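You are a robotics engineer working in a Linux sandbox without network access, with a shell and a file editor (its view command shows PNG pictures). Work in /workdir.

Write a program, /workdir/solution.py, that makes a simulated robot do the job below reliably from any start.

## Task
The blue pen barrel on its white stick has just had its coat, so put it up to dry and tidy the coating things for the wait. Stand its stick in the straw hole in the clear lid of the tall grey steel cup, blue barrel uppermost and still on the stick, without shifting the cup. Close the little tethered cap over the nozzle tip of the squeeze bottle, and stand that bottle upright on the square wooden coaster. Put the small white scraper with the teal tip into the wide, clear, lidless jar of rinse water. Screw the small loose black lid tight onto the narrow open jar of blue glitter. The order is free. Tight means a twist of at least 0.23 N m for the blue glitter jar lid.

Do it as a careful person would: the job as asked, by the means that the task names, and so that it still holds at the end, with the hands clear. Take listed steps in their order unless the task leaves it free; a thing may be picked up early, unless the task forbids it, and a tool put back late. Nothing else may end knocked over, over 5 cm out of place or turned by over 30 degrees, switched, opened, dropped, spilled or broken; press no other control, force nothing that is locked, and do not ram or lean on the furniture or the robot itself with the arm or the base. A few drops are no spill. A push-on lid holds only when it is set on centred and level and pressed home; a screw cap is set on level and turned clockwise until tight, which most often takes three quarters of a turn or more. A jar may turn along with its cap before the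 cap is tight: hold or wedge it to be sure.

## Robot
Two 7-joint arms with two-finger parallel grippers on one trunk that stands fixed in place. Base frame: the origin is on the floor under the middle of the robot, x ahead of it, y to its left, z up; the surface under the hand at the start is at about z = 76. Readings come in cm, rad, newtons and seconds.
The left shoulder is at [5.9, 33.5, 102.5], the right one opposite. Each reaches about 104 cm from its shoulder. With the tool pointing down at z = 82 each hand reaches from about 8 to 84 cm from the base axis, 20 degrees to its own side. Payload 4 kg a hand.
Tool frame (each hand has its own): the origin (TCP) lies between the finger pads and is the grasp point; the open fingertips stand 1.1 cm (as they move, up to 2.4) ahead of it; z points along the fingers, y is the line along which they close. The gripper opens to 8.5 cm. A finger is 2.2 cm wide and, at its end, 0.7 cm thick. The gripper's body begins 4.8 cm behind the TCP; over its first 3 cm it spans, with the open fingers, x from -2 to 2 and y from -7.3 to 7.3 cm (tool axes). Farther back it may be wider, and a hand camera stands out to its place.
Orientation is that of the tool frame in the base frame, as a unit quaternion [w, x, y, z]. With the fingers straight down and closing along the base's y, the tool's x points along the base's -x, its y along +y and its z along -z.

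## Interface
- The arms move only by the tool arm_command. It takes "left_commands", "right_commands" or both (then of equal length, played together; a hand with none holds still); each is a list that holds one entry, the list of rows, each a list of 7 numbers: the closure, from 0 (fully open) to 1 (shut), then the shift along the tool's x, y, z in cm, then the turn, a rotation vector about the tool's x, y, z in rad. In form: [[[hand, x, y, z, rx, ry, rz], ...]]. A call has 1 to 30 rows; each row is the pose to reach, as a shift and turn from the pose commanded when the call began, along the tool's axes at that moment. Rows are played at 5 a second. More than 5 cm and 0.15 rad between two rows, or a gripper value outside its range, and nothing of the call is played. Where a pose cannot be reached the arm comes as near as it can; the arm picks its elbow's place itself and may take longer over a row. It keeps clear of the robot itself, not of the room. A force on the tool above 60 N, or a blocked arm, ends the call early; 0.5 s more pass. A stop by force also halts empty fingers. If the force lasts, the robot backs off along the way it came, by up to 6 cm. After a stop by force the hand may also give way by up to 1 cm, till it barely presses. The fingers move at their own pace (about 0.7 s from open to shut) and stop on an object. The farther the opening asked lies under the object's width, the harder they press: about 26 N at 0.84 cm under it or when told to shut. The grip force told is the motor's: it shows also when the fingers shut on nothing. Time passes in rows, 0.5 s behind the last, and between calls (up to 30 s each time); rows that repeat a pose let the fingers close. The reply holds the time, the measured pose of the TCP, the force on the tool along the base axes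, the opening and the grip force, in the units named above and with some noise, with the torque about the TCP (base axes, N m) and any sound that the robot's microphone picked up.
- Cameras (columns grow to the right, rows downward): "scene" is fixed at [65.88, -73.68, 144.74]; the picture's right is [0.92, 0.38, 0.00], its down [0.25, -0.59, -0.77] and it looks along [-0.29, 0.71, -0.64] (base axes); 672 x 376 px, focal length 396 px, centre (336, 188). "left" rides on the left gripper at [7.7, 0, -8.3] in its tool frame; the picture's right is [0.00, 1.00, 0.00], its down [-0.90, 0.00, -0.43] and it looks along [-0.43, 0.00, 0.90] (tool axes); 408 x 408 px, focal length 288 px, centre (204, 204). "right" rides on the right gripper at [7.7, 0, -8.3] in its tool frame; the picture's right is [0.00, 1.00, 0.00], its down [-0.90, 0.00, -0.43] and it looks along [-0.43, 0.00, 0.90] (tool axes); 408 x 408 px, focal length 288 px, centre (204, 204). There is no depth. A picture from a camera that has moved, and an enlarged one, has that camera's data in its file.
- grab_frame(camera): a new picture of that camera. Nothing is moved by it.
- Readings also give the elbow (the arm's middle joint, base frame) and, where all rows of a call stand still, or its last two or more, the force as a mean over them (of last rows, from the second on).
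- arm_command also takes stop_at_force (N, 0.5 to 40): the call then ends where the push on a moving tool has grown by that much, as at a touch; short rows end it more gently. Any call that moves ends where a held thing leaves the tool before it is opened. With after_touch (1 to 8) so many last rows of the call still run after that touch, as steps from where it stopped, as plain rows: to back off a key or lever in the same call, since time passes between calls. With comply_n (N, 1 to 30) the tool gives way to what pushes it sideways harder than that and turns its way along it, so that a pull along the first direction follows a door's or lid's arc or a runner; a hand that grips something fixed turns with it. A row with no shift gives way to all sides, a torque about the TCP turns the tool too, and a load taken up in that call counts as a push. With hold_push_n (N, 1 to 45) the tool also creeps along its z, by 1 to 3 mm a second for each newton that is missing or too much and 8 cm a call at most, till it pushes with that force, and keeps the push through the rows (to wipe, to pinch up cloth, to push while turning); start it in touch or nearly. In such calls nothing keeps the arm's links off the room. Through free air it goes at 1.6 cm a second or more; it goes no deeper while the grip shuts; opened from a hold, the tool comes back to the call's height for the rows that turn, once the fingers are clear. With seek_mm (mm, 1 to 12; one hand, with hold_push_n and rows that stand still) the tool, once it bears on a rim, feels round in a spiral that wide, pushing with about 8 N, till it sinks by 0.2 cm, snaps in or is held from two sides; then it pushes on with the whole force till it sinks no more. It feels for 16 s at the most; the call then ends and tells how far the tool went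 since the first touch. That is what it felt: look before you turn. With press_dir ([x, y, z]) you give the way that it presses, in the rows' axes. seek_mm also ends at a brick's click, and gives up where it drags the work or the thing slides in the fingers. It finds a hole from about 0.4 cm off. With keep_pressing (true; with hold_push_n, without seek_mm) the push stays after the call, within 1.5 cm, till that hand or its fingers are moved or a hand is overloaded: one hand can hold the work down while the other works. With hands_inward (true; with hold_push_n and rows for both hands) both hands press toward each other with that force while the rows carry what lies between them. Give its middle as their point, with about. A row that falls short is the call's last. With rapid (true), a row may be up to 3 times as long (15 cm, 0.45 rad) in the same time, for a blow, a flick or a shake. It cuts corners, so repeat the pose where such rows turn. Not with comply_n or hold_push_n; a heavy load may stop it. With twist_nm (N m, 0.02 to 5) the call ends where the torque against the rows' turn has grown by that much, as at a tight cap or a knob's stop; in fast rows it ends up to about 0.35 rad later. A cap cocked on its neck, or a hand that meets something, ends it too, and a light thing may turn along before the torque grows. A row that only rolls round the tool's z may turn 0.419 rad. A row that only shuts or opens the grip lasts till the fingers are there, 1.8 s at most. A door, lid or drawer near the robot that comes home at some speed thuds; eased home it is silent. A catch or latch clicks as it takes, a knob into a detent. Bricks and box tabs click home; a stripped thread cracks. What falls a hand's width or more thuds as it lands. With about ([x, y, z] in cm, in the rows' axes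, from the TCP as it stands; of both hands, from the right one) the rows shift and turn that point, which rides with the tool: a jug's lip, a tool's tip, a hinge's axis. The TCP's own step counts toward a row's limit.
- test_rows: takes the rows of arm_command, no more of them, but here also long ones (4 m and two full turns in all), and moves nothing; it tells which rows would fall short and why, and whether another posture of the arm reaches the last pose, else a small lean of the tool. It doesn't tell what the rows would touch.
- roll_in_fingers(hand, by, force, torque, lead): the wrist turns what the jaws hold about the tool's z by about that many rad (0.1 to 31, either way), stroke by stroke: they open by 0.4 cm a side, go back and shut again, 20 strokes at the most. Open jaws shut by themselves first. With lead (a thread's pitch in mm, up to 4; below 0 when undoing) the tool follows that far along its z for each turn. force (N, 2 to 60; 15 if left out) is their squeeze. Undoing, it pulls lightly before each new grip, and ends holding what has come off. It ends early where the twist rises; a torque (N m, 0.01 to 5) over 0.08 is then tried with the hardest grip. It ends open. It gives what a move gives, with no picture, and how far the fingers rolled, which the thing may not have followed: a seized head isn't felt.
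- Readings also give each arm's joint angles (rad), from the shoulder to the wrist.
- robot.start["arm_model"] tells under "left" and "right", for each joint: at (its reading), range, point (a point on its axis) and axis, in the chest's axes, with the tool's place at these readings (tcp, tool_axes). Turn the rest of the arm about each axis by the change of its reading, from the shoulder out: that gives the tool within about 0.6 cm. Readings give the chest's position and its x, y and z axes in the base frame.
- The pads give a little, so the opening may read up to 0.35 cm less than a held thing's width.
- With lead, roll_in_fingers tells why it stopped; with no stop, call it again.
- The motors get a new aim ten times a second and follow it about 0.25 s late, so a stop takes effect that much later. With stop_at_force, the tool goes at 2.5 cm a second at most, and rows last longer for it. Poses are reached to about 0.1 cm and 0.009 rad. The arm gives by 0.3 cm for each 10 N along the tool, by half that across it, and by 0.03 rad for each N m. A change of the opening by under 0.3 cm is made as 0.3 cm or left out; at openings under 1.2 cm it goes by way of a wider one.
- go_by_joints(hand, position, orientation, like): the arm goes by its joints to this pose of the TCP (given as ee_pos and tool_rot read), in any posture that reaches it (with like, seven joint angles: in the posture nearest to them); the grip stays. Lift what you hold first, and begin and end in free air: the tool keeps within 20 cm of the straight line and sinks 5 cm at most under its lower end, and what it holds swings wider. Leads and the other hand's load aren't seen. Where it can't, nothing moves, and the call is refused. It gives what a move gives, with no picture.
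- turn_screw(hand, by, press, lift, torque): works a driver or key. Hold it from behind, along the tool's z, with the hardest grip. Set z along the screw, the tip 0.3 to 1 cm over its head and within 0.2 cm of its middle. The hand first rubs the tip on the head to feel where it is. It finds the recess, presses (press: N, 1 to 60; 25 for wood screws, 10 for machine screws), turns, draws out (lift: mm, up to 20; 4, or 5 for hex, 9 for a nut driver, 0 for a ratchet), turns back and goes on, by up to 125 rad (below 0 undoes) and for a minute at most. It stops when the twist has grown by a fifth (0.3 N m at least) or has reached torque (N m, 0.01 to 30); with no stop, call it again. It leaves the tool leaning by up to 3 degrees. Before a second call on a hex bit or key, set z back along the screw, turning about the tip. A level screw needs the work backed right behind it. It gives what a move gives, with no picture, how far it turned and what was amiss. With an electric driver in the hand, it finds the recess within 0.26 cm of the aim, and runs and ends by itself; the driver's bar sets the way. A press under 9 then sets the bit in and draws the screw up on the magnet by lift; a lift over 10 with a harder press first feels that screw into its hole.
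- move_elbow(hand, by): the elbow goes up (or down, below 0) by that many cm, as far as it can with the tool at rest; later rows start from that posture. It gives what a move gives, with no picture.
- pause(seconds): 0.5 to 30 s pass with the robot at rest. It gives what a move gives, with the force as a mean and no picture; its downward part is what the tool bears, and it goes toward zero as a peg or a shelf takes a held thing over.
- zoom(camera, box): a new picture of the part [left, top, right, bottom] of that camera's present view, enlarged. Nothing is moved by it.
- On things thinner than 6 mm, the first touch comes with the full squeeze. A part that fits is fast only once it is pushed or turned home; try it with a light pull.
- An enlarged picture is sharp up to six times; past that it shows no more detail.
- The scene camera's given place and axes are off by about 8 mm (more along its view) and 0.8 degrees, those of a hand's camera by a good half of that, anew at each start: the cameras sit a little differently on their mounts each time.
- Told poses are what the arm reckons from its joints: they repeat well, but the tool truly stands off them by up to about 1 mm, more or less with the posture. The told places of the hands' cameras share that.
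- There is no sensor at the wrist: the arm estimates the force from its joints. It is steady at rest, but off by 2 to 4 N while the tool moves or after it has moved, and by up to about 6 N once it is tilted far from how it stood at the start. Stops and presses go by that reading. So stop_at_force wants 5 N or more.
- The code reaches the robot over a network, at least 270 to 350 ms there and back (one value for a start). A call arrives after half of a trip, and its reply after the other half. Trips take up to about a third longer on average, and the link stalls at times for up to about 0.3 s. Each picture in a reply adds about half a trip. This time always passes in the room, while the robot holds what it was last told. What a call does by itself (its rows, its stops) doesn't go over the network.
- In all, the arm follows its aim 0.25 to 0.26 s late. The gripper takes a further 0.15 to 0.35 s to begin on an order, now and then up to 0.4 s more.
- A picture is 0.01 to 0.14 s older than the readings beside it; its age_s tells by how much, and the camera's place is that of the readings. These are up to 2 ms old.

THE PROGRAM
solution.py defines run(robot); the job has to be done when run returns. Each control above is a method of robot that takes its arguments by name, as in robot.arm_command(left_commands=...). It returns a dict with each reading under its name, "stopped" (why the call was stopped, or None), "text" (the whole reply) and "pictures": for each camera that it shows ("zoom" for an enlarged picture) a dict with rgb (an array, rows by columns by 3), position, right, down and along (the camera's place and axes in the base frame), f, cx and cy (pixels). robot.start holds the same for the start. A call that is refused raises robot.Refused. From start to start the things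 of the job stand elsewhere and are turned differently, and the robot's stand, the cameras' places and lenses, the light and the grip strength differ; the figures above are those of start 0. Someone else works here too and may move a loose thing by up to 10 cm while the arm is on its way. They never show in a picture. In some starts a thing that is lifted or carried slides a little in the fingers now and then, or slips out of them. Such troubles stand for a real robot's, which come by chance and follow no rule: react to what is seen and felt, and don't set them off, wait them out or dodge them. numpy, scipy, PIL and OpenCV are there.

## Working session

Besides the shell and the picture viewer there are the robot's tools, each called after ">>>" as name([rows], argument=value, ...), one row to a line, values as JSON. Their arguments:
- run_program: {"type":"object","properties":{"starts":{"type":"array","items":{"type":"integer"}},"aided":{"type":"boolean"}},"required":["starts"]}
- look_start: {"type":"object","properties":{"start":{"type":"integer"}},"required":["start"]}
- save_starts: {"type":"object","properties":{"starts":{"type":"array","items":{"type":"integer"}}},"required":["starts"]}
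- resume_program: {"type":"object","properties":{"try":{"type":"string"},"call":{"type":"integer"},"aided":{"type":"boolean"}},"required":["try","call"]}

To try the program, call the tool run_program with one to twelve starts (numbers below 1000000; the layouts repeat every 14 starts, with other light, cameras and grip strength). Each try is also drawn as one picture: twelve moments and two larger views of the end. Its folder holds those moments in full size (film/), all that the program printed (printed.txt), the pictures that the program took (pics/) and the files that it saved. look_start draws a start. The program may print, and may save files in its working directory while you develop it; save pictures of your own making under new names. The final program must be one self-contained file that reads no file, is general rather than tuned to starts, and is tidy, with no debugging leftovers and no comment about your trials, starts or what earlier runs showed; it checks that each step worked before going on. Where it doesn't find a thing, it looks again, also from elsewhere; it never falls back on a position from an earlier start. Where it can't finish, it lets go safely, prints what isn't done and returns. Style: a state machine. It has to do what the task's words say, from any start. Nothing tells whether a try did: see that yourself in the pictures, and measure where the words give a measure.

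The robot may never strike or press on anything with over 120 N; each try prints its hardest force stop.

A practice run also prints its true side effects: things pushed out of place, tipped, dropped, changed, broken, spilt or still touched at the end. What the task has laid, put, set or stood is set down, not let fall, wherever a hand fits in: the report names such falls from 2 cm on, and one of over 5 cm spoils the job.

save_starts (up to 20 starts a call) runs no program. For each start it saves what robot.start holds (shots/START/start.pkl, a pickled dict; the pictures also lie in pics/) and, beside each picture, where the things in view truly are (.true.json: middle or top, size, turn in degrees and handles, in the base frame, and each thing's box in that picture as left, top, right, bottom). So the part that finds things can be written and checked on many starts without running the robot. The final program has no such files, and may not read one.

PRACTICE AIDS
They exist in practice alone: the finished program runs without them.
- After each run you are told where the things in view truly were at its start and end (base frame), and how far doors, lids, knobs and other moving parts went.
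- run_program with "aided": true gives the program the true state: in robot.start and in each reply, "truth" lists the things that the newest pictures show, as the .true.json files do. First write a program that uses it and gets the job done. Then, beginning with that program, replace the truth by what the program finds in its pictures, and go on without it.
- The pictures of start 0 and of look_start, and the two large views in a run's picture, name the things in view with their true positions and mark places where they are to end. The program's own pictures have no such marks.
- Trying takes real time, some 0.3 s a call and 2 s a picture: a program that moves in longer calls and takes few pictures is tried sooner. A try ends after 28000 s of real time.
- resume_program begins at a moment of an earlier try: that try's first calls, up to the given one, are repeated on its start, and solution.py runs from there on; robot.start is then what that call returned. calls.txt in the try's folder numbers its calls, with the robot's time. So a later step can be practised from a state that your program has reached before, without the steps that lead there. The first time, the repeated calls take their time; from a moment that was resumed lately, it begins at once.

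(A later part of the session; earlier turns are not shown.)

View /workdir/view/a.png

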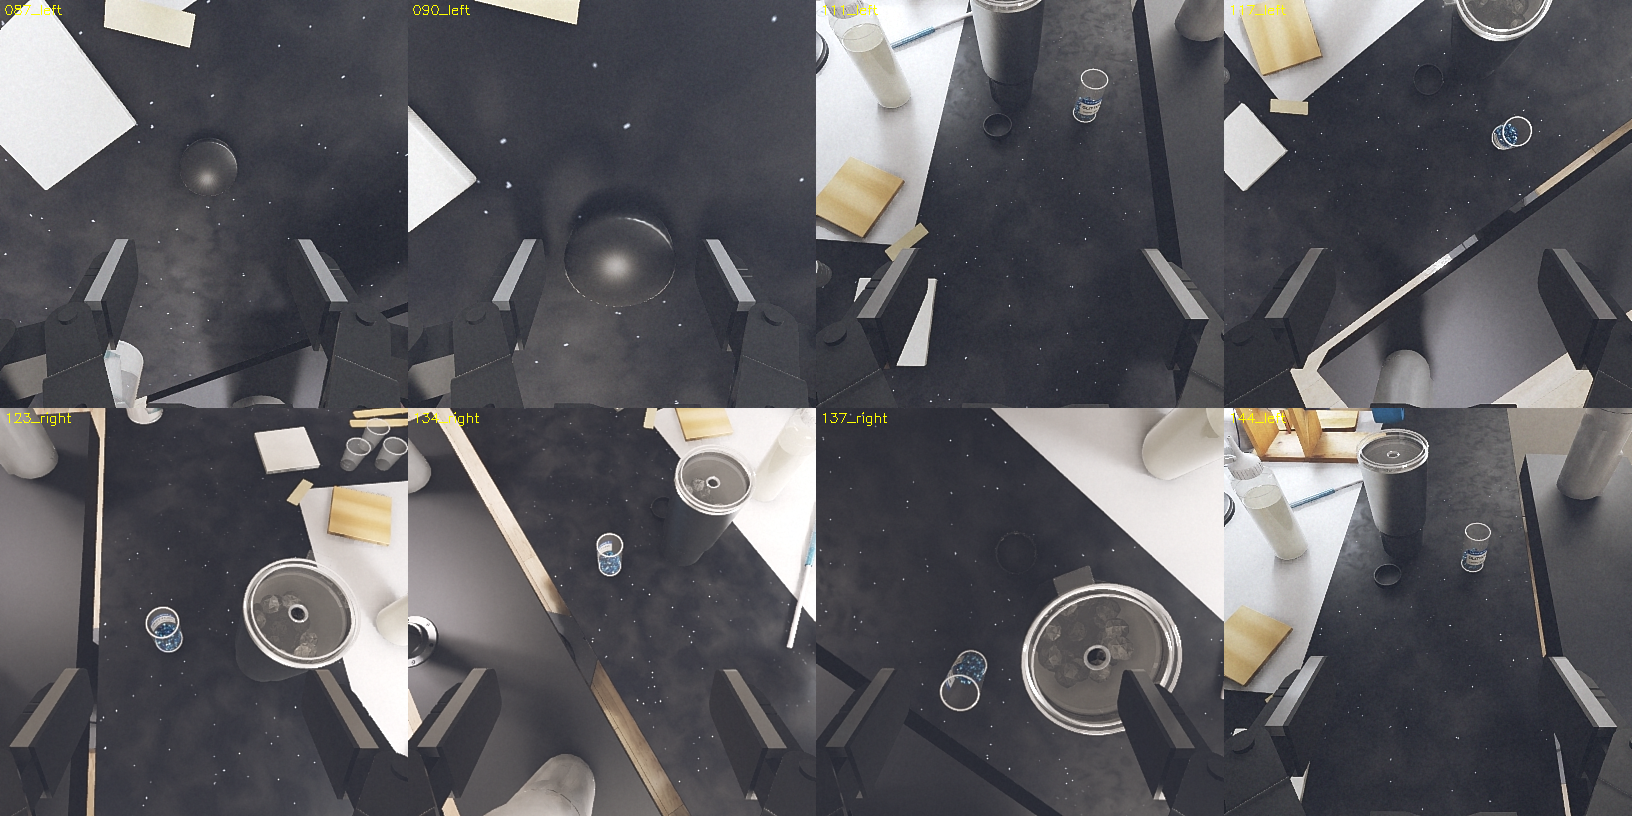

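```bash
cd /workdir; grep -H "Trouble" runs/01[3-9]_*/printed.txt runs/029_*/printed.txt | grep -v start75 | sed 's/runs\///; s/\/printed.txt//; s/the commanded pose.*//' | cut -c1-190 | head -50; cat src/a_base.py
```

```text
013_start36:Trouble in 'check' (stand the pen's stick in the straw hole of the cup): the pen does not show upright in the cup
013_start36:Trouble in 'check' (stand the pen's stick in the straw hole of the cup): the pen does not show upright in the cup
014_start0:Trouble in 'pick' (put the scraper into the jar of rinse water): the scraper slipped out of the fingers
014_start0:Trouble in 'pick' (screw the black lid tight onto the glitter jar): the black lid slipped out of the fingers
014_start0:Trouble in 'aim' (stand the squeeze bottle on the coaster): the coaster is not where it was
014_start0:Trouble in 'pick' (stand the pen's stick in the straw hole of the cup): the pen slipped out of the fingers
014_start10:Trouble in 'pick' (put the scraper into the jar of rinse water): the left hand fell short: stopped in row 5 (left hand): the held thing left the tool; 
014_start10:Trouble in 'pick' (screw the black lid tight onto the glitter jar): the black lid slipped out of the fingers
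014_start10:Trouble in 'carry' (stand the squeeze bottle on the coaster): no headway in state 'carry'
014_start10:Trouble in 'pick' (stand the pen's stick in the straw hole of the cup): the pen slipped out of the fingers
014_start2:Trouble in 'pick' (put the scraper into the jar of rinse water): the scraper slipped out of the fingers
014_start2:Trouble in 'pick' (screw the black lid tight onto the glitter jar): the black lid slipped out of the fingers
014_start2:Trouble in 'carry' (stand the squeeze bottle on the coaster): no way to reach the coaster
014_start2:Trouble in 'pick' (stand the pen's stick in the straw hole of the cup): the pen slipped out of the fingers
014_start5:Trouble in 'pick' (put the scraper into the jar of rinse water): the scraper slipped out of the fingers
014_start5:Trouble in 'pick' (put the scraper into the jar of rinse water): the left hand fell short: stopped in row 6 (left hand): the held thing left the tool; 
014_start5:Trouble in 'pick' (screw the black lid tight onto the glitter jar): the black lid slipped out of the fingers
014_start5:Trouble in 'pick' (screw the black lid tight onto the glitter jar): the left hand did not get through: stopped in row 24 (left hand): the force on the tool changed by as much as w
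014_start5:Trouble in 'carry' (stand the squeeze bottle on the coaster): no headway in state 'carry'
014_start5:Trouble in 'pick' (stand the pen's stick in the straw hole of the cup): the pen slipped out of the fingers
014_start5:Trouble in 'check' (put the scraper into the jar of rinse water): the scraper does not show in the jar
014_start5:Trouble in 'check' (put the scraper into the jar of rinse water): the scraper does not show in the jar
014_start5:Trouble in 'check' (put the scraper into the jar of rinse water): the scraper does not show in the jar
015_start0:Trouble in 'carry' (put the scraper into the jar of rinse water): the scraper slipped out of the fingers
015_start0:Trouble in 'seat' (screw the black lid tight onto the glitter jar): the black lid slipped out of the fingers
015_start0:Trouble in 'aim' (stand the squeeze bottle on the coaster): the coaster is not where it was
015_start0:Trouble in 'carry' (stand the pen's stick in the straw hole of the cup): the pen slipped out of the fingers
015_start10:Trouble in 'pick' (put the scraper into the jar of rinse water): the scraper slipped out of the fingers
015_start10:Trouble in 'aim' (put the scraper into the jar of rinse water): the left arm would not go: it found no way there; nothing moved
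015_start10:Trouble in 'pick' (screw the black lid tight onto the glitter jar): the black lid slipped out of the fingers
015_start10:Trouble in 'carry' (stand the squeeze bottle on the coaster): the right hand did not get through: stopped in row 21 (right hand): the held thing left the tool; 
015_start10:Trouble in 'pick' (stand the pen's stick in the straw hole of the cup): the pen slipped out of the fingers
015_start10:Trouble in 'aim' (put the scraper into the jar of rinse water): the left arm would not go: it found no way there; nothing moved
015_start10:Trouble in 'carry' (put the scraper into the jar of rinse water): the right arm was stopped: stopped (right hand): the held thing left the tool; 
015_start10:Trouble in 'find' (put the scraper into the jar of rinse water): the scraper is not to be seen
015_start12:Trouble in 'carry' (put the scraper into the jar of rinse water): the scraper slipped out of the fingers
015_start12:Trouble in 'draw_out' (put the scraper into the jar of rinse water): no way to reach the scraper
015_start12:Trouble in 'seat' (screw the black lid tight onto the glitter jar): the black lid slipped out of the fingers
015_start12:Trouble in 'find' (screw the black lid tight onto the glitter jar): the black lid is not to be seen
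015_start12:Trouble in 'carry' (stand the squeeze bottle on the coaster): no way to reach the coaster
015_start12:Trouble in 'carry' (stand the pen's stick in the straw hole of the cup): the pen slipped out of the fingers
015_start12:Trouble in 'draw_out' (put the scraper into the jar of rinse water): no way to reach the scraper
015_start12:Trouble in 'draw_out' (put the scraper into the jar of rinse water): no way to reach the scraper
015_start12:Trouble in 'draw_out' (put the scraper into the jar of rinse water): no way to reach the scraper
015_start3:Trouble in 'carry' (put the scraper into the jar of rinse water): the scraper slipped out of the fingers
015_start3:Trouble in 'seat' (screw the black lid tight onto the glitter jar): the black lid slipped out of the fingers
015_start3:Trouble in 'find' (screw the black lid tight onto the glitter jar): the black lid is not to be seen
015_start3:Trouble in 'carry' (stand the pen's stick in the straw hole of the cup): the pen slipped out of the fingers
015_start3:Trouble in 'find' (screw the black lid tight onto the glitter jar): the black lid is not to be seen
015_start3:Trouble in 'find' (screw the black lid tight onto the glitter jar): the black lid is not to be seen
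"""Put a coated pen barrel up to dry and tidy the coating things.

Lengths are in cm, angles in rad, places in the base frame. The job is the state machine `Job` at the end.
"""
from collections import Counter
from contextlib import suppress
from dataclasses import dataclass
from functools import partial
from itertools import islice, product

import cv2
import numpy as np
from scipy.optimize import least_squares
from scipy.spatial import cKDTree
from scipy.spatial.transform import Rotation

DEG = np.pi / 180
UP = np.array([0.0, 0.0, 1.0])

# The bench. Beyond its front strip stand things that are none of the job's; the arms pass over them.
TABLE = 76.0
BENCH = (16.0, 88.0, -48.0, 66.0)
BACK_STRIP = (70.0, 100.0, -48.0, 66.0)
OPEN_STRIP = (30.0, 43.0, -27.0, 28.0)
LOADS_FROM_X = 25.0
CLUTTER_FROM_X = 48.0
CLUTTER_TOP = TABLE + 13.0
BACK_LIMIT_X = 83.5
SIDE_LIMIT_Y = 84.0
ROOF = TABLE + 21.5
MOVED_AT_MOST = 12.0

# The things: heights over their feet, and how far from its free end the stick is gripped.
JAR_HEIGHT = 7.5
HOLE_HEIGHT = 17.1
COASTER_HEIGHT = 0.8
STICK_GRIP = 12.7

# The hand.
FULL_OPEN = 8.5
PAD_HALF_WIDTH = 1.1
WRIST_BACK = 31.0
CAMERA_PLACE = np.array([7.7, 0.0, -8.33])
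CAMERA_TILT = 0.4458
CAMERA_F = 287.8
CAMERA_SIZE = 408


class Trouble(Exception):
    """A step did not work out."""


# ---------------------------------------------------------------- geometry

def unit(v):
    v = np.asarray(v, float)
    return v / (np.linalg.norm(v, axis=-1, keepdims=True) + 1e-12)


def ramp(value, zero, one):
    return np.clip((value - zero) / (one - zero), 0, 1)


def dots(*axes):
    """All combinations of the values, as rows."""
    return np.stack(np.meshgrid(*axes), -1).reshape(-1, len(axes)).astype(float)


def heading(angle):
    angle = np.asarray(angle, float)
    return np.stack([np.cos(angle), np.sin(angle), np.zeros_like(angle)], -1)


def bearing(v):
    return float(np.arctan2(v[1], v[0]))


def circle(degrees):
    """Angles all round, so many degrees apart."""
    return np.arange(0, 360, degrees) * DEG


def wrap(angle):
    return (angle + np.pi) % (2 * np.pi) - np.pi


def at_height(place, z):
    return np.array([place[0], place[1], z], float)


def apart(a, b):
    """Level distance between two places."""
    return float(np.hypot(a[0] - b[0], a[1] - b[1]))


def turn(axis, angle):
    return Rotation.from_rotvec(unit(axis) * angle).as_matrix()


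def turn_between(a, b):
    """The shortest turn that takes direction a to direction b."""
    return turn(np.cross(a, b), np.arccos(np.clip(unit(a) @ unit(b), -1, 1)))


def tool_frame(azimuth, pitch, flipped=False):
    """Fingers toward `azimuth` and `pitch` below level, jaws level, camera above (below if flipped)."""
    ahead = heading(azimuth)
    z = ahead * np.cos(pitch) - UP * np.sin(pitch)
    x = (ahead * np.sin(pitch) + UP * np.cos(pitch)) * (-1 if flipped else 1)
    return np.column_stack([x, np.cross(z, x), z])


def fingertip_reach(width):
    """How far the fingertips stand ahead of the TCP at this opening."""
    return np.sqrt(5.7 ** 2 - (width / 2 - 0.55) ** 2) - 3.28


def hand_balls(width):
    """The hand as balls (x, y, z, radius) in the tool frame; the first four are the fingers."""
    tip, half = fingertip_reach(width), width / 2
    knuckle = np.array([0, half + 2.1, tip - 5.2, 1.4])
    crank = np.array([0, 5.0 + 0.1 * width, -6.3 - 0.27 * width, 1.3])
    paired = [(0, half + 0.6, tip - 1.0, 1.0), (0, half + 0.6, tip - 2.9, 1.1), knuckle, crank, (knuckle + crank) / 2,
              (0, half + 0.3, tip - 5.3, 1.9), (0, half / 2 + 1.0, -6.0, 1.9), (0, 1.9, -8.0, 2.4),
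              (5.8, 3.0, -15.2, 2.0)]
    single = [(0, 0, -12.5, 4.2), (0, 0, -16.5, 3.9), (0, 0, -21, 3.9), (0, 0, -26, 4.6), (0, 0, -WRIST_BACK, 5.4),
              (-3.8, 0, -10.2, 2.6), (8.0, 0, -10.0, 2.1), (5.8, 0, -15.2, 2.0)]
    return np.array([np.multiply(ball, (1, side, 1, 1)) for ball in paired for side in (1, -1)] + single)


def rod_balls(a, b, radius):
    count = int(np.linalg.norm(b - a) / 2.5) + 2
    return np.column_stack([np.linspace(a, b, count), np.full(count, radius)])
```

```bash
cd /workdir; cat src/b_arm.py
```

```text
# ---------------------------------------------------------------- arms

class Chain:
    """Kinematics of one arm, for many postures at a time."""

    def __init__(self, model, chest):
        self.zero = np.array(model["at"])
        self.low, self.high = np.array(model["range"]).T
        self.points = np.vstack([model["point"], model["tcp"]]) + chest
        self.axes = unit(model["axis"])
        self.tool = Rotation.from_matrix(np.array(model["tool_axes"]).T).as_matrix()
        self.skew = np.array([np.cross(np.eye(3), axis) for axis in self.axes])
        span = np.array([1.9, 1.5, 1.5, np.pi, 2.6, np.pi, 0.0])
        seeds = np.random.default_rng(0).uniform(np.maximum(self.low, -span), np.minimum(self.high, span), (60000, 7))
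        _, frames, joints, _ = self.forward(seeds)
        useful = (joints[:, 5, 0] > 0) & (joints[:, 5, 2] > TABLE) & (joints[:, 3, 2] > joints[:, 5, 2] - 10)
        self.seeds, self.seed_frames = seeds[useful], frames[useful]
        self.seed_index = cKDTree(np.hstack([joints[useful, 5], 20 * frames[useful, :, 2]]))

    def forward(self, postures):
        """TCP places, tool frames, joint places and joint axes."""
        change = np.atleast_2d(postures) - self.zero
        count = len(change)
        sin, cos = np.sin(change)[..., None, None], np.cos(change)[..., None, None]
        joints, axes = np.empty((count, 7, 3)), np.empty((count, 7, 3))
        frame, place = np.broadcast_to(np.eye(3), (count, 3, 3)), self.points[0]
        for j, skew in enumerate(self.skew):
            joints[:, j], axes[:, j] = place, frame @ self.axes[j]
            frame = frame @ (np.eye(3) + sin[:, j] * skew + (1 - cos[:, j]) * (skew @ skew))
            place = place + frame @ (self.points[j + 1] - self.points[j])
        return place, frame @ self.tool, joints, axes

    def solve(self, places, frames, postures, rounds=25):
        """Postures near the given ones that reach the poses, and which of them do."""
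        postures = np.array(np.atleast_2d(postures), float)
        for left in range(rounds, -1, -1):
            place, frame, joints, axes = self.forward(postures)
            twist = Rotation.from_matrix(frames @ frame.transpose(0, 2, 1)).as_rotvec()
            error = np.hstack([(places - place) / 30, twist])
            if not left or np.abs(error).max() < 2e-4:
                return postures, np.linalg.norm(error, axis=1) < 2e-3
            effect = np.concatenate([np.cross(axes, place[:, None] - joints) / 30, axes], 2)
            normal = effect.transpose(0, 2, 1) @ effect + 2e-3 * np.eye(6)
            step = (effect @ np.linalg.solve(normal, error[..., None]))[..., 0]
            step *= np.minimum(1, 0.4 / (np.abs(step).max(1, keepdims=True) + 1e-9))
            postures = np.clip(postures + step, self.low + 0.04, self.high - 0.04)

    def guesses(self, places, frames, count):
        """`count` rough elbow-up postures for each pose."""
        keys = np.hstack([places - WRIST_BACK * frames[:, :, 2], 20 * frames[:, :, 2]])
        nearest = self.seed_index.query(keys, count)[1].ravel()
        postures, have = self.seeds[nearest], self.seed_frames[nearest]
        wanted = np.repeat(frames[:, :, 0], count, 0)
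        roll = np.arctan2((wanted * have[:, :, 1]).sum(1), (wanted * have[:, :, 0]).sum(1))
        postures[:, 6] = roll * np.sign(self.axes[6] @ self.tool[:, 2])
        return postures

    def travel(self, start, postures):
        """The length of the TCP's path from a posture to each of the others."""
        stations = np.linspace(start, postures, 5)
        places = self.forward(stations.reshape(-1, 7))[0].reshape(5, -1, 3)
        return np.linalg.norm(np.diff(places, axis=0), axis=2).sum(0)

    def slack(self, postures):
        """How far the tightest joint is from its end; a stretched elbow counts as an end."""
        room = np.minimum(postures - self.low, self.high - postures)
        return np.minimum(room.min(-1), (postures[..., 3] - 0.2) / 2)


@dataclass
class Plan:
    """Poses for an arm to pass, a posture for each, and what that costs."""
    arm: "Arm"
    poses: list
    postures: np.ndarray
    cost: float


def cheapest(plans, what):
    if not plans:
        raise Trouble(f"no way to {what}")
    return min(plans, key=lambda plan: plan.cost)


class Arm:
    """One arm with its hand: readings, collision-checked planning and moves."""

    def __init__(self, rig, side):
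        self.rig, self.side = rig, side
        self.sign = 1 if side == "left" else -1
        self.chain = Chain(rig.robot.start["arm_model"][side], np.array(rig.readings["chest position"]))
        self.closure = 0.0
        self.held = None
        self.way_out = []
        self.other = None
        self.parking = np.array([30.0, 50.0 * self.sign, TABLE + 36])
        upright = tool_frame(np.pi, 90 * DEG)[None]
        self.parked_posture = self.chain.solve(self.parking, upright, self.posture)[0]

    def reading(self, name):
        return np.array(self.rig.readings[f"{self.side}_{name}"], float)

    @property
    def place(self):
        return self.reading("ee_pos")

    @property
    def frame(self):
        return Rotation.from_quat(np.roll(self.reading("tool_rot"), -1)).as_matrix()

    @property
    def posture(self):
        return self.reading("joint angles")

    @property
    def width(self):
        return float(self.reading("gripper_width"))

    @property
    def grips(self):
        """Whether the fingers still press on the held thing."""
        return bool(self.held) and abs(self.width - self.held.width) < 0.4 and self.reading("finger_force") > 3

    @property
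    def shoulder(self):
        return self.chain.points[1]

    def to_tool(self, places):
        return (np.asarray(places) - self.place) @ self.frame

    def to_base(self, places):
        return np.asarray(places) @ self.frame.T + self.place

    # Planning

    def balls(self, postures, width=None, load=None):
        """Middles and radii of the balls of hand, load and links, and how far behind the TCP each is."""
        place, frame, joints, _ = self.chain.forward(postures)
        if load is None:
            load = self.held.balls if self.held else np.zeros((0, 4))
        hand = hand_balls(np.clip(self.width if width is None else width, 0, FULL_OPEN))
        carried = np.vstack([hand, load])
        upper = np.linspace(joints[:, 1], joints[:, 3], 7, axis=1)[:, 2:]
        fore = np.linspace(joints[:, 3], joints[:, 5], 6, axis=1)[:, 1:-1]
        middles = np.concatenate([place[:, None] + carried[:, :3] @ frame.transpose(0, 2, 1), upper, fore], 1)
        radii = np.concatenate([carried[:, 3], np.full(5, 6.5), np.full(4, 5.2)])
        behind = np.concatenate([-hand[:, 2], np.zeros(len(load)), np.full(9, np.inf)])
        behind[:4] = 0
        return middles, radii, behind

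    def clearance(self, postures, width=None, load=None, touching=(), other=None):
        """Least free distance in each posture. Fingers and load may meet the bench and the things in `touching`."""
        middles, radii, behind = self.balls(postures, width, load)
        x, y, z = np.moveaxis(middles, -1, 0)
        gap = np.where(behind > 0, np.minimum(z - TABLE + 0.5, self.rig.back_limit - x), np.inf)
        gap = np.minimum(gap, np.where(behind > 19, np.maximum(z - CLUTTER_TOP, CLUTTER_FROM_X - x), np.inf))
        gap = np.minimum(gap, SIDE_LIMIT_Y - np.abs(y))
        from_own_foot = np.linalg.norm((middles - self.shoulder).clip((-np.inf, -np.inf, 0)), axis=2)
        gap = np.minimum(gap, np.where(np.isfinite(behind), from_own_foot - 10, np.inf))
        for name, cx, cy, radius, top in self.rig.obstacles(self):
            out, over = np.hypot(x - cx, y - cy) - radius, z - top
            distance = np.where((out > 0) & (over > 0), np.hypot(out, over), np.maximum(out, over))
            if name in touching:
                distance = np.where(behind > 0, distance + 1.0, np.inf)
            gap = np.minimum(gap, distance)
        others, their_radii, _ = self.other.balls(self.other.posture) if other is None else other
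        for middle, radius in zip(others.reshape(-1, 3), np.tile(their_radii, len(others))):
            gap = np.minimum(gap, np.sqrt((x - middle[0]) ** 2 + (y - middle[1]) ** 2 + (z - middle[2]) ** 2) - radius)
        return (gap - radii).min(1)

    def rate(self, options, costs=0.0, margin=0.5, start=None, tries=6, **scene):
        """Cost and postures of each option, a list of poses to be passed in straight lines; inf where it can't be."""
        places = np.array([[pose[0] for pose in option] for option in options])
        frames = np.array([[pose[1] for pose in option] for option in options])
        start = self.posture if start is None else start
        owner = np.repeat(np.arange(len(options)), tries)
        track = self.chain.guesses(places[:, 0], frames[:, 0], tries)[:, None]
        track[::tries] = start
        room = np.full(len(owner), np.inf)
        best_cost, best_track = np.full(len(options), np.inf), np.zeros((*places.shape[:2], 7))
        for k in range(places.shape[1]):
            postures, good = self.chain.solve(places[owner, k], frames[owner, k], track[:, -1])
            good &= self.chain.slack(postures) > 0.08
            if k:
                good &= np.abs(postures - track[:, -1]).max(1) < 1.7
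            if good.any():
                room[good] = np.minimum(room[good], self.clearance(postures[good], **scene))
            good &= room > margin
            if not good.any():
                return best_cost, best_track
            owner, room, track = owner[good], room[good], np.concatenate([track, postures[:, None]], 1)[good]
        track = track[:, 1:]
        cost = (np.broadcast_to(costs, len(options))[owner]
                + 0.5 * np.maximum(0, 3.5 - room) + 3 * np.maximum(0, 1.2 - room)
                + 8 * np.maximum(0, 0.35 - self.chain.slack(track).min(1))
                + 3 * np.maximum(0, 0.35 - np.abs(track[..., 5]).min(1))
                + 0.3 * np.abs(track[:, 0, 2]) + 0.25 * np.abs(track[:, 0] - start).max(1)
                + 0.02 * self.chain.travel(start, track[:, 0]))
        for i in np.argsort(-cost):
            best_cost[owner[i]], best_track[owner[i]] = cost[i], track[i]
        return best_cost, best_track

    def plans(self, options, costs=0.0, **rules):
        """The plans for all options that can be done, cheapest first."""
        cost, tracks = self.rate(options, costs, **rules)
        return [Plan(self, options[i], tracks[i], cost[i]) for i in np.argsort(cost) if np.isfinite(cost[i])]

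    def leg_is_clear(self, a, b, need_a, need_b):
        """Whether the joint-wise straight way is free; near its ends it need be no freer than they are."""
        postures = np.linspace(a, b, int(np.abs(b - a).max() / 0.04) + 3)
        place = self.chain.forward(postures)[0]
        from_a, from_b = (np.linalg.norm(place - end, axis=1, keepdims=True) for end in (place[0], place[-1]))
        need = np.minimum(3.0, np.minimum(need_a + (from_a / 12) ** 2, need_b + (from_b / 12) ** 2))
        return bool((self.flying_room(postures) > need).all())

    def flying_room(self, postures):
        """For each posture: clearance, height over the clutter, and how far a load is inside the bench's edge."""
        middles, radii, behind = self.balls(postures)
        inside = middles[:, behind == 0, 0].mean(1) - (LOADS_FROM_X if self.held else -np.inf)
        return np.column_stack([self.clearance(postures), (middles[..., 2] - radii).min(1) - CLUTTER_TOP, inside])

    def route(self, goal):
        """Postures that lead clear of everything to the goal; none if no way is found."""
        start = self.posture
        need_start, need_goal = np.minimum(3.0, self.flying_room(np.array([start, goal])) - 0.4)
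        if self.leg_is_clear(start, goal, need_start, need_goal):
            return [goal]
        rng = np.random.default_rng(1)
        share = rng.uniform(0, 1, (600, 1))
        vias = start + share * (goal - start) + rng.normal(size=(600, 7)) * rng.uniform(0.05, 0.6, (600, 1))
        places, frames, _, _ = self.chain.forward([start, goal])
        overhead = [self.chain.solve(places + up * UP, frames, [start, goal])[0] for up in (7, 12, 18)]
        vias = np.clip(np.vstack([vias, *overhead]), self.chain.low + 0.15, self.chain.high - 0.15)
        vias = vias[self.flying_room(vias).min(1) > 4]
        detours = sum(np.linalg.norm(vias - end, axis=1) + 0.04 * self.chain.travel(end, vias) for end in (start, goal))
        vias = vias[np.argsort(detours)[:150]]
        outward, inward = [], []
        for via in vias:
            leaves, arrives = self.leg_is_clear(start, via, need_start, 3), self.leg_is_clear(via, goal, 3, need_goal)
            if leaves and arrives:
                return [via, goal]
            outward += [via] * leaves
            inward += [via] * arrives
        for first in outward[:12]:
            for second in inward[:12]:
                if self.leg_is_clear(first, second, 3, 3):
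                    return [first, second, goal]
        return []

    # Moving

    def fly(self, goal):
        """Go through free air to a posture; whether there was a way."""
        route = self.route(goal)
        for posture in route:
            before = self.posture
            if not self.fly_leg(posture):
                self.fly_leg(before)
                return False
            if np.linalg.norm(self.reading("wrist_force")) > 18:
                self.fly_leg(before)
                raise Trouble(f"the {self.side} arm met something on its way")
        return bool(route)

    def begin(self, plans, what):
        """Go to the start of the first of the plans to which there is a way, and return that plan."""
        for plan in plans[:6]:
            if self.fly(plan.postures[0]):
                return plan
        raise Trouble(f"no way for the {self.side} arm to {what}")

    def fly_leg(self, goal, splits=4):
        """Go joint-wise straight; whether it went. A wide bow goes in halves, as the robot may not keep to it whole."""
        start = self.posture
        if np.abs(goal - start).max() < 0.004:
            return True
        places, frames, _, _ = self.chain.forward(np.linspace(start, goal, 15))
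        bow = np.linalg.norm(places - np.linspace(places[0], places[-1], 15), axis=1).max()
        sag = min(places[0, 2], places[-1, 2]) - places[:, 2].min()
        if not splits or (bow < 6 and sag < 1):
            with suppress(self.rig.robot.Refused):
                reply = self.rig.call("go_by_joints", hand=self.side, position=places[-1].tolist(), like=goal.tolist(),
                                      orientation=np.roll(Rotation.from_matrix(frames[-1]).as_quat(), 1).tolist())
                if reply["stopped"]:
                    raise Trouble(f"the {self.side} arm was stopped: {reply['stopped']}")
                return True
        return splits > 0 and self.fly_leg((start + goal) / 2, splits - 1) and self.fly_leg(goal, splits - 1)

    def play(self, rows, **options):
        rows = [[float(value) for value in row] for row in rows]
        return self.rig.call("arm_command", **{f"{self.side}_commands": [rows]}, **options)

    def follow(self, poses, step=3.0, swing=0.12, rest=0, **options):
        """Pass through the poses in straight lines; returns the last reply."""
        path, (place, frame) = [], (self.place, self.frame)
        for next_place, next_frame in poses:
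            twist = Rotation.from_matrix(next_frame @ frame.T).as_rotvec()
            count = int(np.ceil(max(1, np.linalg.norm(next_place - place) / step, np.linalg.norm(twist) / swing)))
            path += [(place + (next_place - place) * share, Rotation.from_rotvec(twist * share).as_matrix() @ frame)
                     for share in np.arange(1, count + 1) / count]
            place, frame = path[-1]
        path += path[-1:] * rest
        origin, axes = self.place, self.frame
        for first in range(0, len(path), 30):
            part = path[first:first + 30]
            reply = self.play([[self.closure, *((p - origin) @ axes), *Rotation.from_matrix(axes.T @ f).as_rotvec()]
                               for p, f in part], **options)
            if reply["stopped"]:
                break
            origin, axes = part[-1]
        return reply

    def move(self, place, frame=None, **options):
        """A straight move through free air."""
        reply = self.follow([(place, self.frame if frame is None else frame)], **options)
        if reply["stopped"] or np.linalg.norm(self.place - place) > 1.0:
            raise Trouble(f"the {self.side} hand fell short: {reply['stopped'] or 'out of reach'}")

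    def ease(self, *poses, step=0.5):
        """Pass slowly through poses close to things, where nothing should resist."""
        reply = self.follow(poses, step=step, stop_at_force=12)
        if reply["stopped"] or np.linalg.norm(self.place - poses[-1][0]) > 1.0:
            raise Trouble(f"the {self.side} hand did not get through: {reply['stopped'] or 'out of reach'}")

    def lower(self, z, step=0.2):
        """Go slowly down to a height at most; whether a touch ended it."""
        return bool(self.follow([(at_height(self.place, z), self.frame)], step=step, stop_at_force=5.5)["stopped"])

    def jaws(self, width, rows=1):
        """Set the opening, by degrees if there are several rows."""
        closures = np.linspace(1 - self.width / FULL_OPEN, 1 - width / FULL_OPEN, rows + 1)[1:].clip(0, 1)
        self.closure = closures[-1]
        self.play([[closure, 0, 0, 0, 0, 0, 0] for closure in closures])

    def let_go(self, by):
        """Open gently by so many cm."""
        self.jaws(self.width + by, rows=6)
        self.held = None

    def back_out(self):
        """Leave a tight place by the way noted on going in."""
        poses, self.way_out = self.way_out, []
        if poses:
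            self.follow(poses, step=1.0)

    def park(self, ask_for_room=True):
        """Wait high up at the arm's own side; the other arm goes first if it is in the way."""
        if np.linalg.norm(self.place - self.parking) < 3:
            return
        options = [[(self.parking, tool_frame(azimuth, pitch * DEG))] for azimuth in circle(30) for pitch in (90, 70)]
        if not any(self.fly(plan.postures[0]) for plan in self.plans(options)[:1]):
            if ask_for_room and not self.other.way_out:
                self.other.park(ask_for_room=False)
            self.begin(self.plans(options), "park")
```

```bash
cd /workdir; cat src/c_cam.py
```

```text
# ---------------------------------------------------------------- cameras

def edge_field(rgb):
    """Cosine and sine of twice the gradient's angle: about 1 long on any clear edge, 0 on plain ground."""
    gx, gy = (cv2.Scharr(rgb, cv2.CV_32F, *order, scale=1 / 32) for order in ((1, 0), (0, 1)))
    xx, xy, yy = (cv2.GaussianBlur((a * b).sum(2), (0, 0), 0.9) for a, b in ((gx, gx), (gx, gy), (gy, gy)))
    power = xx + yy
    floor = cv2.GaussianBlur(power, (0, 0), 2.5) + 2 * np.percentile(power, 35) + 0.05
    return 1.5 * np.dstack([xx - yy, 2 * xy]) / (power + floor)[..., None]


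def colour_map(rgb, name):
    """From 0 to 1, how well each pixel of a white-balanced picture has the named colour."""
    r, g, b = np.moveaxis(rgb / (rgb.sum(2, keepdims=True) + 30), 2, 0)
    if name == "teal":
        return ramp(g - r, 0.06, 0.15) * ramp(b - g, 0.07, 0.04) * ramp(b - g, -0.06, -0.03)
    if name == "blue":
        return ramp(g - r, 0.027, 0.06) * ramp(b - g, 0.0, 0.025) * ramp(b - 2 * g + r, 0.06, 0.03)
    if name == "wood":
        return ramp(r - g, 0.005, 0.02) * ramp(g - b, 0.03, 0.055)
    if name == "cream":
        return ramp(g - b, 0.006, 0.02) * ramp(r - g, 0.03, 0.018)
    light = rgb.mean(2)
    if name == "gleam":
        return ramp(cv2.morphologyEx(light, cv2.MORPH_TOPHAT, np.ones((5, 5))) / (light + 20), 0.05, 0.15)
    return ramp(light / np.percentile(light, 10), 1.7, 2.6)


class Lens:
    """What is learned about one camera: its mounting error (a shift and a turn) and its colour cast."""

    def __init__(self, name, rgb):
        self.name, self.mount, self.pairs = name, np.zeros(6), 0
        pixels = np.reshape(rgb, (-1, 3)) + 1.0
        pixels = pixels[pixels.max(1) < 252]
        bright = pixels[pixels.sum(1) >= np.percentile(pixels.sum(1), 88)]
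        self.cast = np.median(bright / bright.mean(1, keepdims=True), 0).astype(np.float32)

    def calibrate(self, pictures):
        """Take the mounting error from these pictures if they show it better than any before."""
        mount, pairs = fit_mount(pictures)
        if pairs > self.pairs:
            self.mount, self.pairs = mount[:6], pairs
        for picture in pictures:
            picture.remount(self.mount)


class Picture:
    """A picture with its camera's corrected pose."""

    def __init__(self, data, lens, robot_balls):
        self.data, self.lens, self.robot_balls = data, lens, robot_balls
        self.rgb = np.ascontiguousarray(data["rgb"], np.uint8)
        self.grey = cv2.cvtColor(self.rgb, cv2.COLOR_RGB2GRAY).astype(np.float32)
        self.f, self.centre = data["f"], np.array([data["cx"], data["cy"]]) - 0.5
        self.remount(lens.mount)

    def remount(self, mount):
        told = np.column_stack([self.data["right"], self.data["down"], self.data["along"]])
        self.place = np.array(self.data["position"]) + told @ mount[:3]
        self.axes = told @ Rotation.from_rotvec(mount[3:6]).as_matrix()
        self.cache = {}

    def project(self, places):
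        local = (np.asarray(places) - self.place) @ self.axes
        return self.centre + self.f * local[..., :2] / np.maximum(local[..., 2:], 1e-3)

    def rays(self, pixels):
        flat = (np.asarray(pixels) - self.centre) / self.f
        return flat @ self.axes[:, :2].T + self.axes[:, 2]

    def on_level(self, pixels, z):
        rays = self.rays(pixels)
        return self.place + rays * (z - self.place[2]) / np.minimum(rays[..., 2:], -1e-3)

    def scale(self, places):
        """Pixels to the cm at these places."""
        return self.f / np.maximum(1.0, (np.asarray(places) - self.place) @ self.axes[:, 2])

    def sample(self, layer, pixels, outside=0.0):
        pixels = np.clip(pixels, -1e4, 1e4).astype(np.float32)
        grid = pixels.reshape(-1, pixels.shape[-2] if pixels.ndim > 2 else 1, 2)
        values = np.concatenate([cv2.remap(layer, grid[i:i + 30000], None, cv2.INTER_LINEAR, borderValue=[outside] * 4)
                                 for i in range(0, len(grid), 30000)])
        return values.reshape(pixels.shape[:-1] + layer.shape[2:])

    @property
    def free(self):
        """1 where the robot does not hide the room, else 0."""
        if "free" not in self.cache:
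            rows, columns = self.grey.shape
            rays = unit(self.rays(np.stack(np.meshgrid(np.arange(1, columns, 3), np.arange(1, rows, 3)), -1)))
            offsets = self.robot_balls[:, :3] - self.place
            distance, radii = np.linalg.norm(offsets, axis=1), self.robot_balls[:, 3] + 0.3
            outside = distance > radii + 1.5
            hidden = (rays @ offsets[outside].T > np.sqrt(distance[outside] ** 2 - radii[outside] ** 2)).any(-1)
            self.cache["free"] = cv2.resize((~hidden).astype(np.float32), (columns, rows))
        return self.cache["free"]

    def sees(self, places):
        return self.sample(self.free, self.project(places)) > 0.9

    def layer(self, name, blur=0.0):
        """The edge field or a colour's map, blurred by about so many pixels."""
        if name not in self.cache:
            smooth = cv2.GaussianBlur(self.rgb / self.lens.cast, (0, 0), 0.9)
            self.cache[name] = edge_field(smooth) if name == "edges" else colour_map(smooth, name)
        return cv2.GaussianBlur(self.cache[name], (0, 0), float(blur)) if blur > 0.6 else self.cache[name]

    def drift(self, later, pixel, reach=10):
        """By how many pixels the detail round a pixel has moved in a later picture; inf if it is out of reach."""
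        def detail(picture, width, height):
            layer = cv2.GaussianBlur(picture.grey, (0, 0), 1.2) - cv2.GaussianBlur(picture.grey, (0, 0), 8)
            return cv2.getRectSubPix(layer, (width, height), tuple(map(float, pixel)))

        patch, window = detail(self, 110, 56), detail(later, 110 + 2 * reach, 56 + 2 * reach)
        _, best, _, corner = cv2.minMaxLoc(cv2.matchTemplate(window, patch, cv2.TM_CCOEFF_NORMED))
        return apart(corner, (reach, reach)) if best > 0.7 else np.inf

    def specks(self):
        """Pixels of small, lone, bright dots on a dark ground."""
        if "specks" not in self.cache:
            ground = cv2.medianBlur(self.grey.astype(np.uint8), 9)
            lift = cv2.GaussianBlur(self.grey - ground, (0, 0), 0.9)
            fence = np.pad(np.zeros((7, 7), np.uint8), 2, constant_values=1)
            peaks = ((lift == cv2.dilate(lift, np.ones((5, 5)))) & (lift > max(2, 9 * np.median(np.abs(lift))))
                     & (lift > 2 * cv2.dilate(np.abs(lift), fence)) & (ground < 140) & (self.free > 0.5))
            v, u = np.add(np.nonzero(peaks[5:-5, 5:-5]), 5)

            def vertex(before, after):
                return 0.5 * (before - after) / (before + after - 2 * lift[v, u] - 1e-6)
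            self.cache["specks"] = np.column_stack([u + vertex(lift[v, u - 1], lift[v, u + 1]),
                                                    v + vertex(lift[v - 1, u], lift[v + 1, u])])
        return self.cache["specks"]


def fit_mount(pictures):
    """The mounting error that makes the specks on the bench coincide in all pictures, and the count of pairs."""
    specks = [picture.specks() for picture in pictures]

    def on_bench(guess):
        for picture in pictures:
            picture.remount(guess)
        return [picture.on_level(pixels, TABLE + guess[6])[:, :2] for picture, pixels in zip(pictures, specks)]

    def misfit(guess):
        spots = on_bench(guess)
        prior = guess / (1, 1, 1, 0.02, 0.02, 0.02, 0.3)
        return np.concatenate([(spots[i][a] - spots[j][b]).ravel() / 0.04 for i, j, a, b in pairs] + [prior])

    mount, pairs = np.zeros(7), []
    for search, agree in ((3.5, 0.35), (0.6, 0.25), (0.2, 0.2)):
        spots, pairs = on_bench(mount), []
        for i in range(len(pictures)):
            for j in range(i):
                offsets = spots[i][:, None] - spots[j][None]
                a, b = np.nonzero(np.linalg.norm(offsets, axis=2) < search)
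                votes = np.linalg.norm(offsets[a, b][:, None] - offsets[a, b][None], axis=2) < agree
                if len(a) and votes.sum(1).max() >= 6 + len(a) / 50:
                    winners = votes[votes.sum(1).argmax()]
                    pairs.append((i, j, a[winners], b[winners]))
        mount = least_squares(misfit, mount, loss="soft_l1").x
    return mount, sum(len(pair[2]) for pair in pairs)


def view_pose(target, azimuth, dip, distance, flipped=False):
    """The tool pose whose camera sees the target clear of the fingers, along `azimuth` and `dip` below level."""
    lead = CAMERA_TILT - 0.2
    frame = tool_frame(azimuth, dip + (lead if flipped else -lead), flipped)
    sight = frame @ [-np.sin(lead), 0, np.cos(lead)]
    return np.asarray(target) - distance * sight - frame @ CAMERA_PLACE, frame


class Rig:
    """The robot: its latest readings, its arms and cameras, and the upright things that it must keep clear of."""

    def __init__(self, robot):
        self.robot, self.readings = robot, robot.start
        self.left, self.right = self.arms = Arm(self, "left"), Arm(self, "right")
        self.left.other, self.right.other = self.right, self.left
        self.lenses = {camera: Lens(camera, data["rgb"]) for camera, data in robot.start["pictures"].items()}
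        self.standing, self.back_limit = {}, BACK_LIMIT_X
        self.first = {camera: self.picture(data, camera) for camera, data in robot.start["pictures"].items()}

    def call(self, control, **arguments):
        reply = getattr(self.robot, control)(**arguments)
        if "left_ee_pos" in reply:
            self.readings = reply
        return reply

    def obstacles(self, arm):
        """Upright cylinders (name, x, y, radius, top)."""
        x, y, z = arm.other.shoulder
        return ([(name, *cylinder) for name, cylinders in self.standing.items() for cylinder in cylinders]
                + [("trunk", -5.5, 0.0, 3.0, np.inf), ("other arm's foot", x, y, 6.0, z + 10)])

    def plans(self, options, costs, count, **rules):
        """So many of the cheapest plans of each arm, made as if the other were parked."""
        return [plan for arm in self.arms
                for plan in arm.plans(options, costs, other=arm.other.balls(arm.other.parked_posture), **rules)[:count]]

    def picture(self, data, camera):
        balls = [arm.balls(arm.posture, load=np.zeros((0, 4))) for arm in self.arms]
        return Picture(data, self.lenses[camera], np.vstack([np.column_stack([b[0][0], b[1]]) for b in balls]))

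    def grab(self, arm):
        return self.picture(self.call("grab_frame", camera=arm.side)["pictures"][arm.side], arm.side)

    def zoom(self, arm, target, radius):
        """An enlarged picture of what lies within `radius` of the target, by a hand's camera."""
        mount = self.lenses[arm.side].mount
        sin, cos = np.sin(CAMERA_TILT), np.cos(CAMERA_TILT)
        local = (arm.to_tool(target) - CAMERA_PLACE) @ [[0, -cos, -sin], [1, 0, 0], [0, -sin, cos]] - mount[:3]
        local = local @ Rotation.from_rotvec(mount[3:6]).as_matrix()
        scale = CAMERA_F / max(local[2], 1.0)
        half = int(np.clip(radius * scale, CAMERA_SIZE / 12, CAMERA_SIZE / 2))
        if half > 0.45 * CAMERA_SIZE:
            return self.grab(arm)
        u, v = (int(value) for value in np.clip(CAMERA_SIZE / 2 + scale * local[:2], half, CAMERA_SIZE - half))
        reply = self.call("zoom", camera=arm.side, box=[u - half, v - half, u + half, v + half])
        return self.picture(reply["pictures"]["zoom"], arm.side)

    def look(self, arm, target, azimuth, dip, distance, radius=np.inf, leeway=20, unlike=()):
        """A list with a picture from about the wished view, and `unlike` earlier ones; empty if out of reach."""
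        changes = dots(np.arange(-leeway, leeway + 1, 10) * DEG, np.arange(-20, 21, 10) * DEG, (0, 6, 14))
        views = changes + (azimuth, dip, distance)
        sights = heading(views[:, 0]) * np.cos(views[:, 1:2]) - UP * np.sin(views[:, 1:2])
        costs = np.abs(changes) @ (40 / leeway, 4, 0.1) + 6 * self.hidden(arm, target, target - sights * views[:, 2:])
        for picture in unlike:
            costs += 3 * ramp(np.abs(sights @ unit(target - picture.place)), 0.7, 1)
        plans = arm.plans([[view_pose(target, *view)] for view in views], costs, margin=3.0, tries=4)
        plans = [plan for plan in plans[:60] if arm.flying_room(plan.postures).min() > 3]
        return [self.zoom(arm, target, radius)] if any(arm.fly(plan.postures[0]) for plan in plans[:24:4]) else []

    def hidden(self, arm, target, eyes):
        """From 0 to 1 for each eye, how much the other arm or some other standing thing is in its line of sight."""
        lines = np.linspace(target, eyes, 14, axis=1)[:, 2:]
        middles, radii, _ = arm.other.balls(arm.other.posture, load=np.zeros((0, 4)))
        gap = (np.linalg.norm(lines[:, :, None] - middles, axis=3) - radii).min(2)
        for _, x, y, radius, top in self.obstacles(arm):
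            if apart(target, (x, y)) > radius:
                beside = np.linalg.norm(lines[..., :2] - (x, y), axis=2) - radius
                gap = np.minimum(gap, np.maximum(beside, lines[..., 2] - top))
        return ramp(gap.min(1), 3.5, 0)
```

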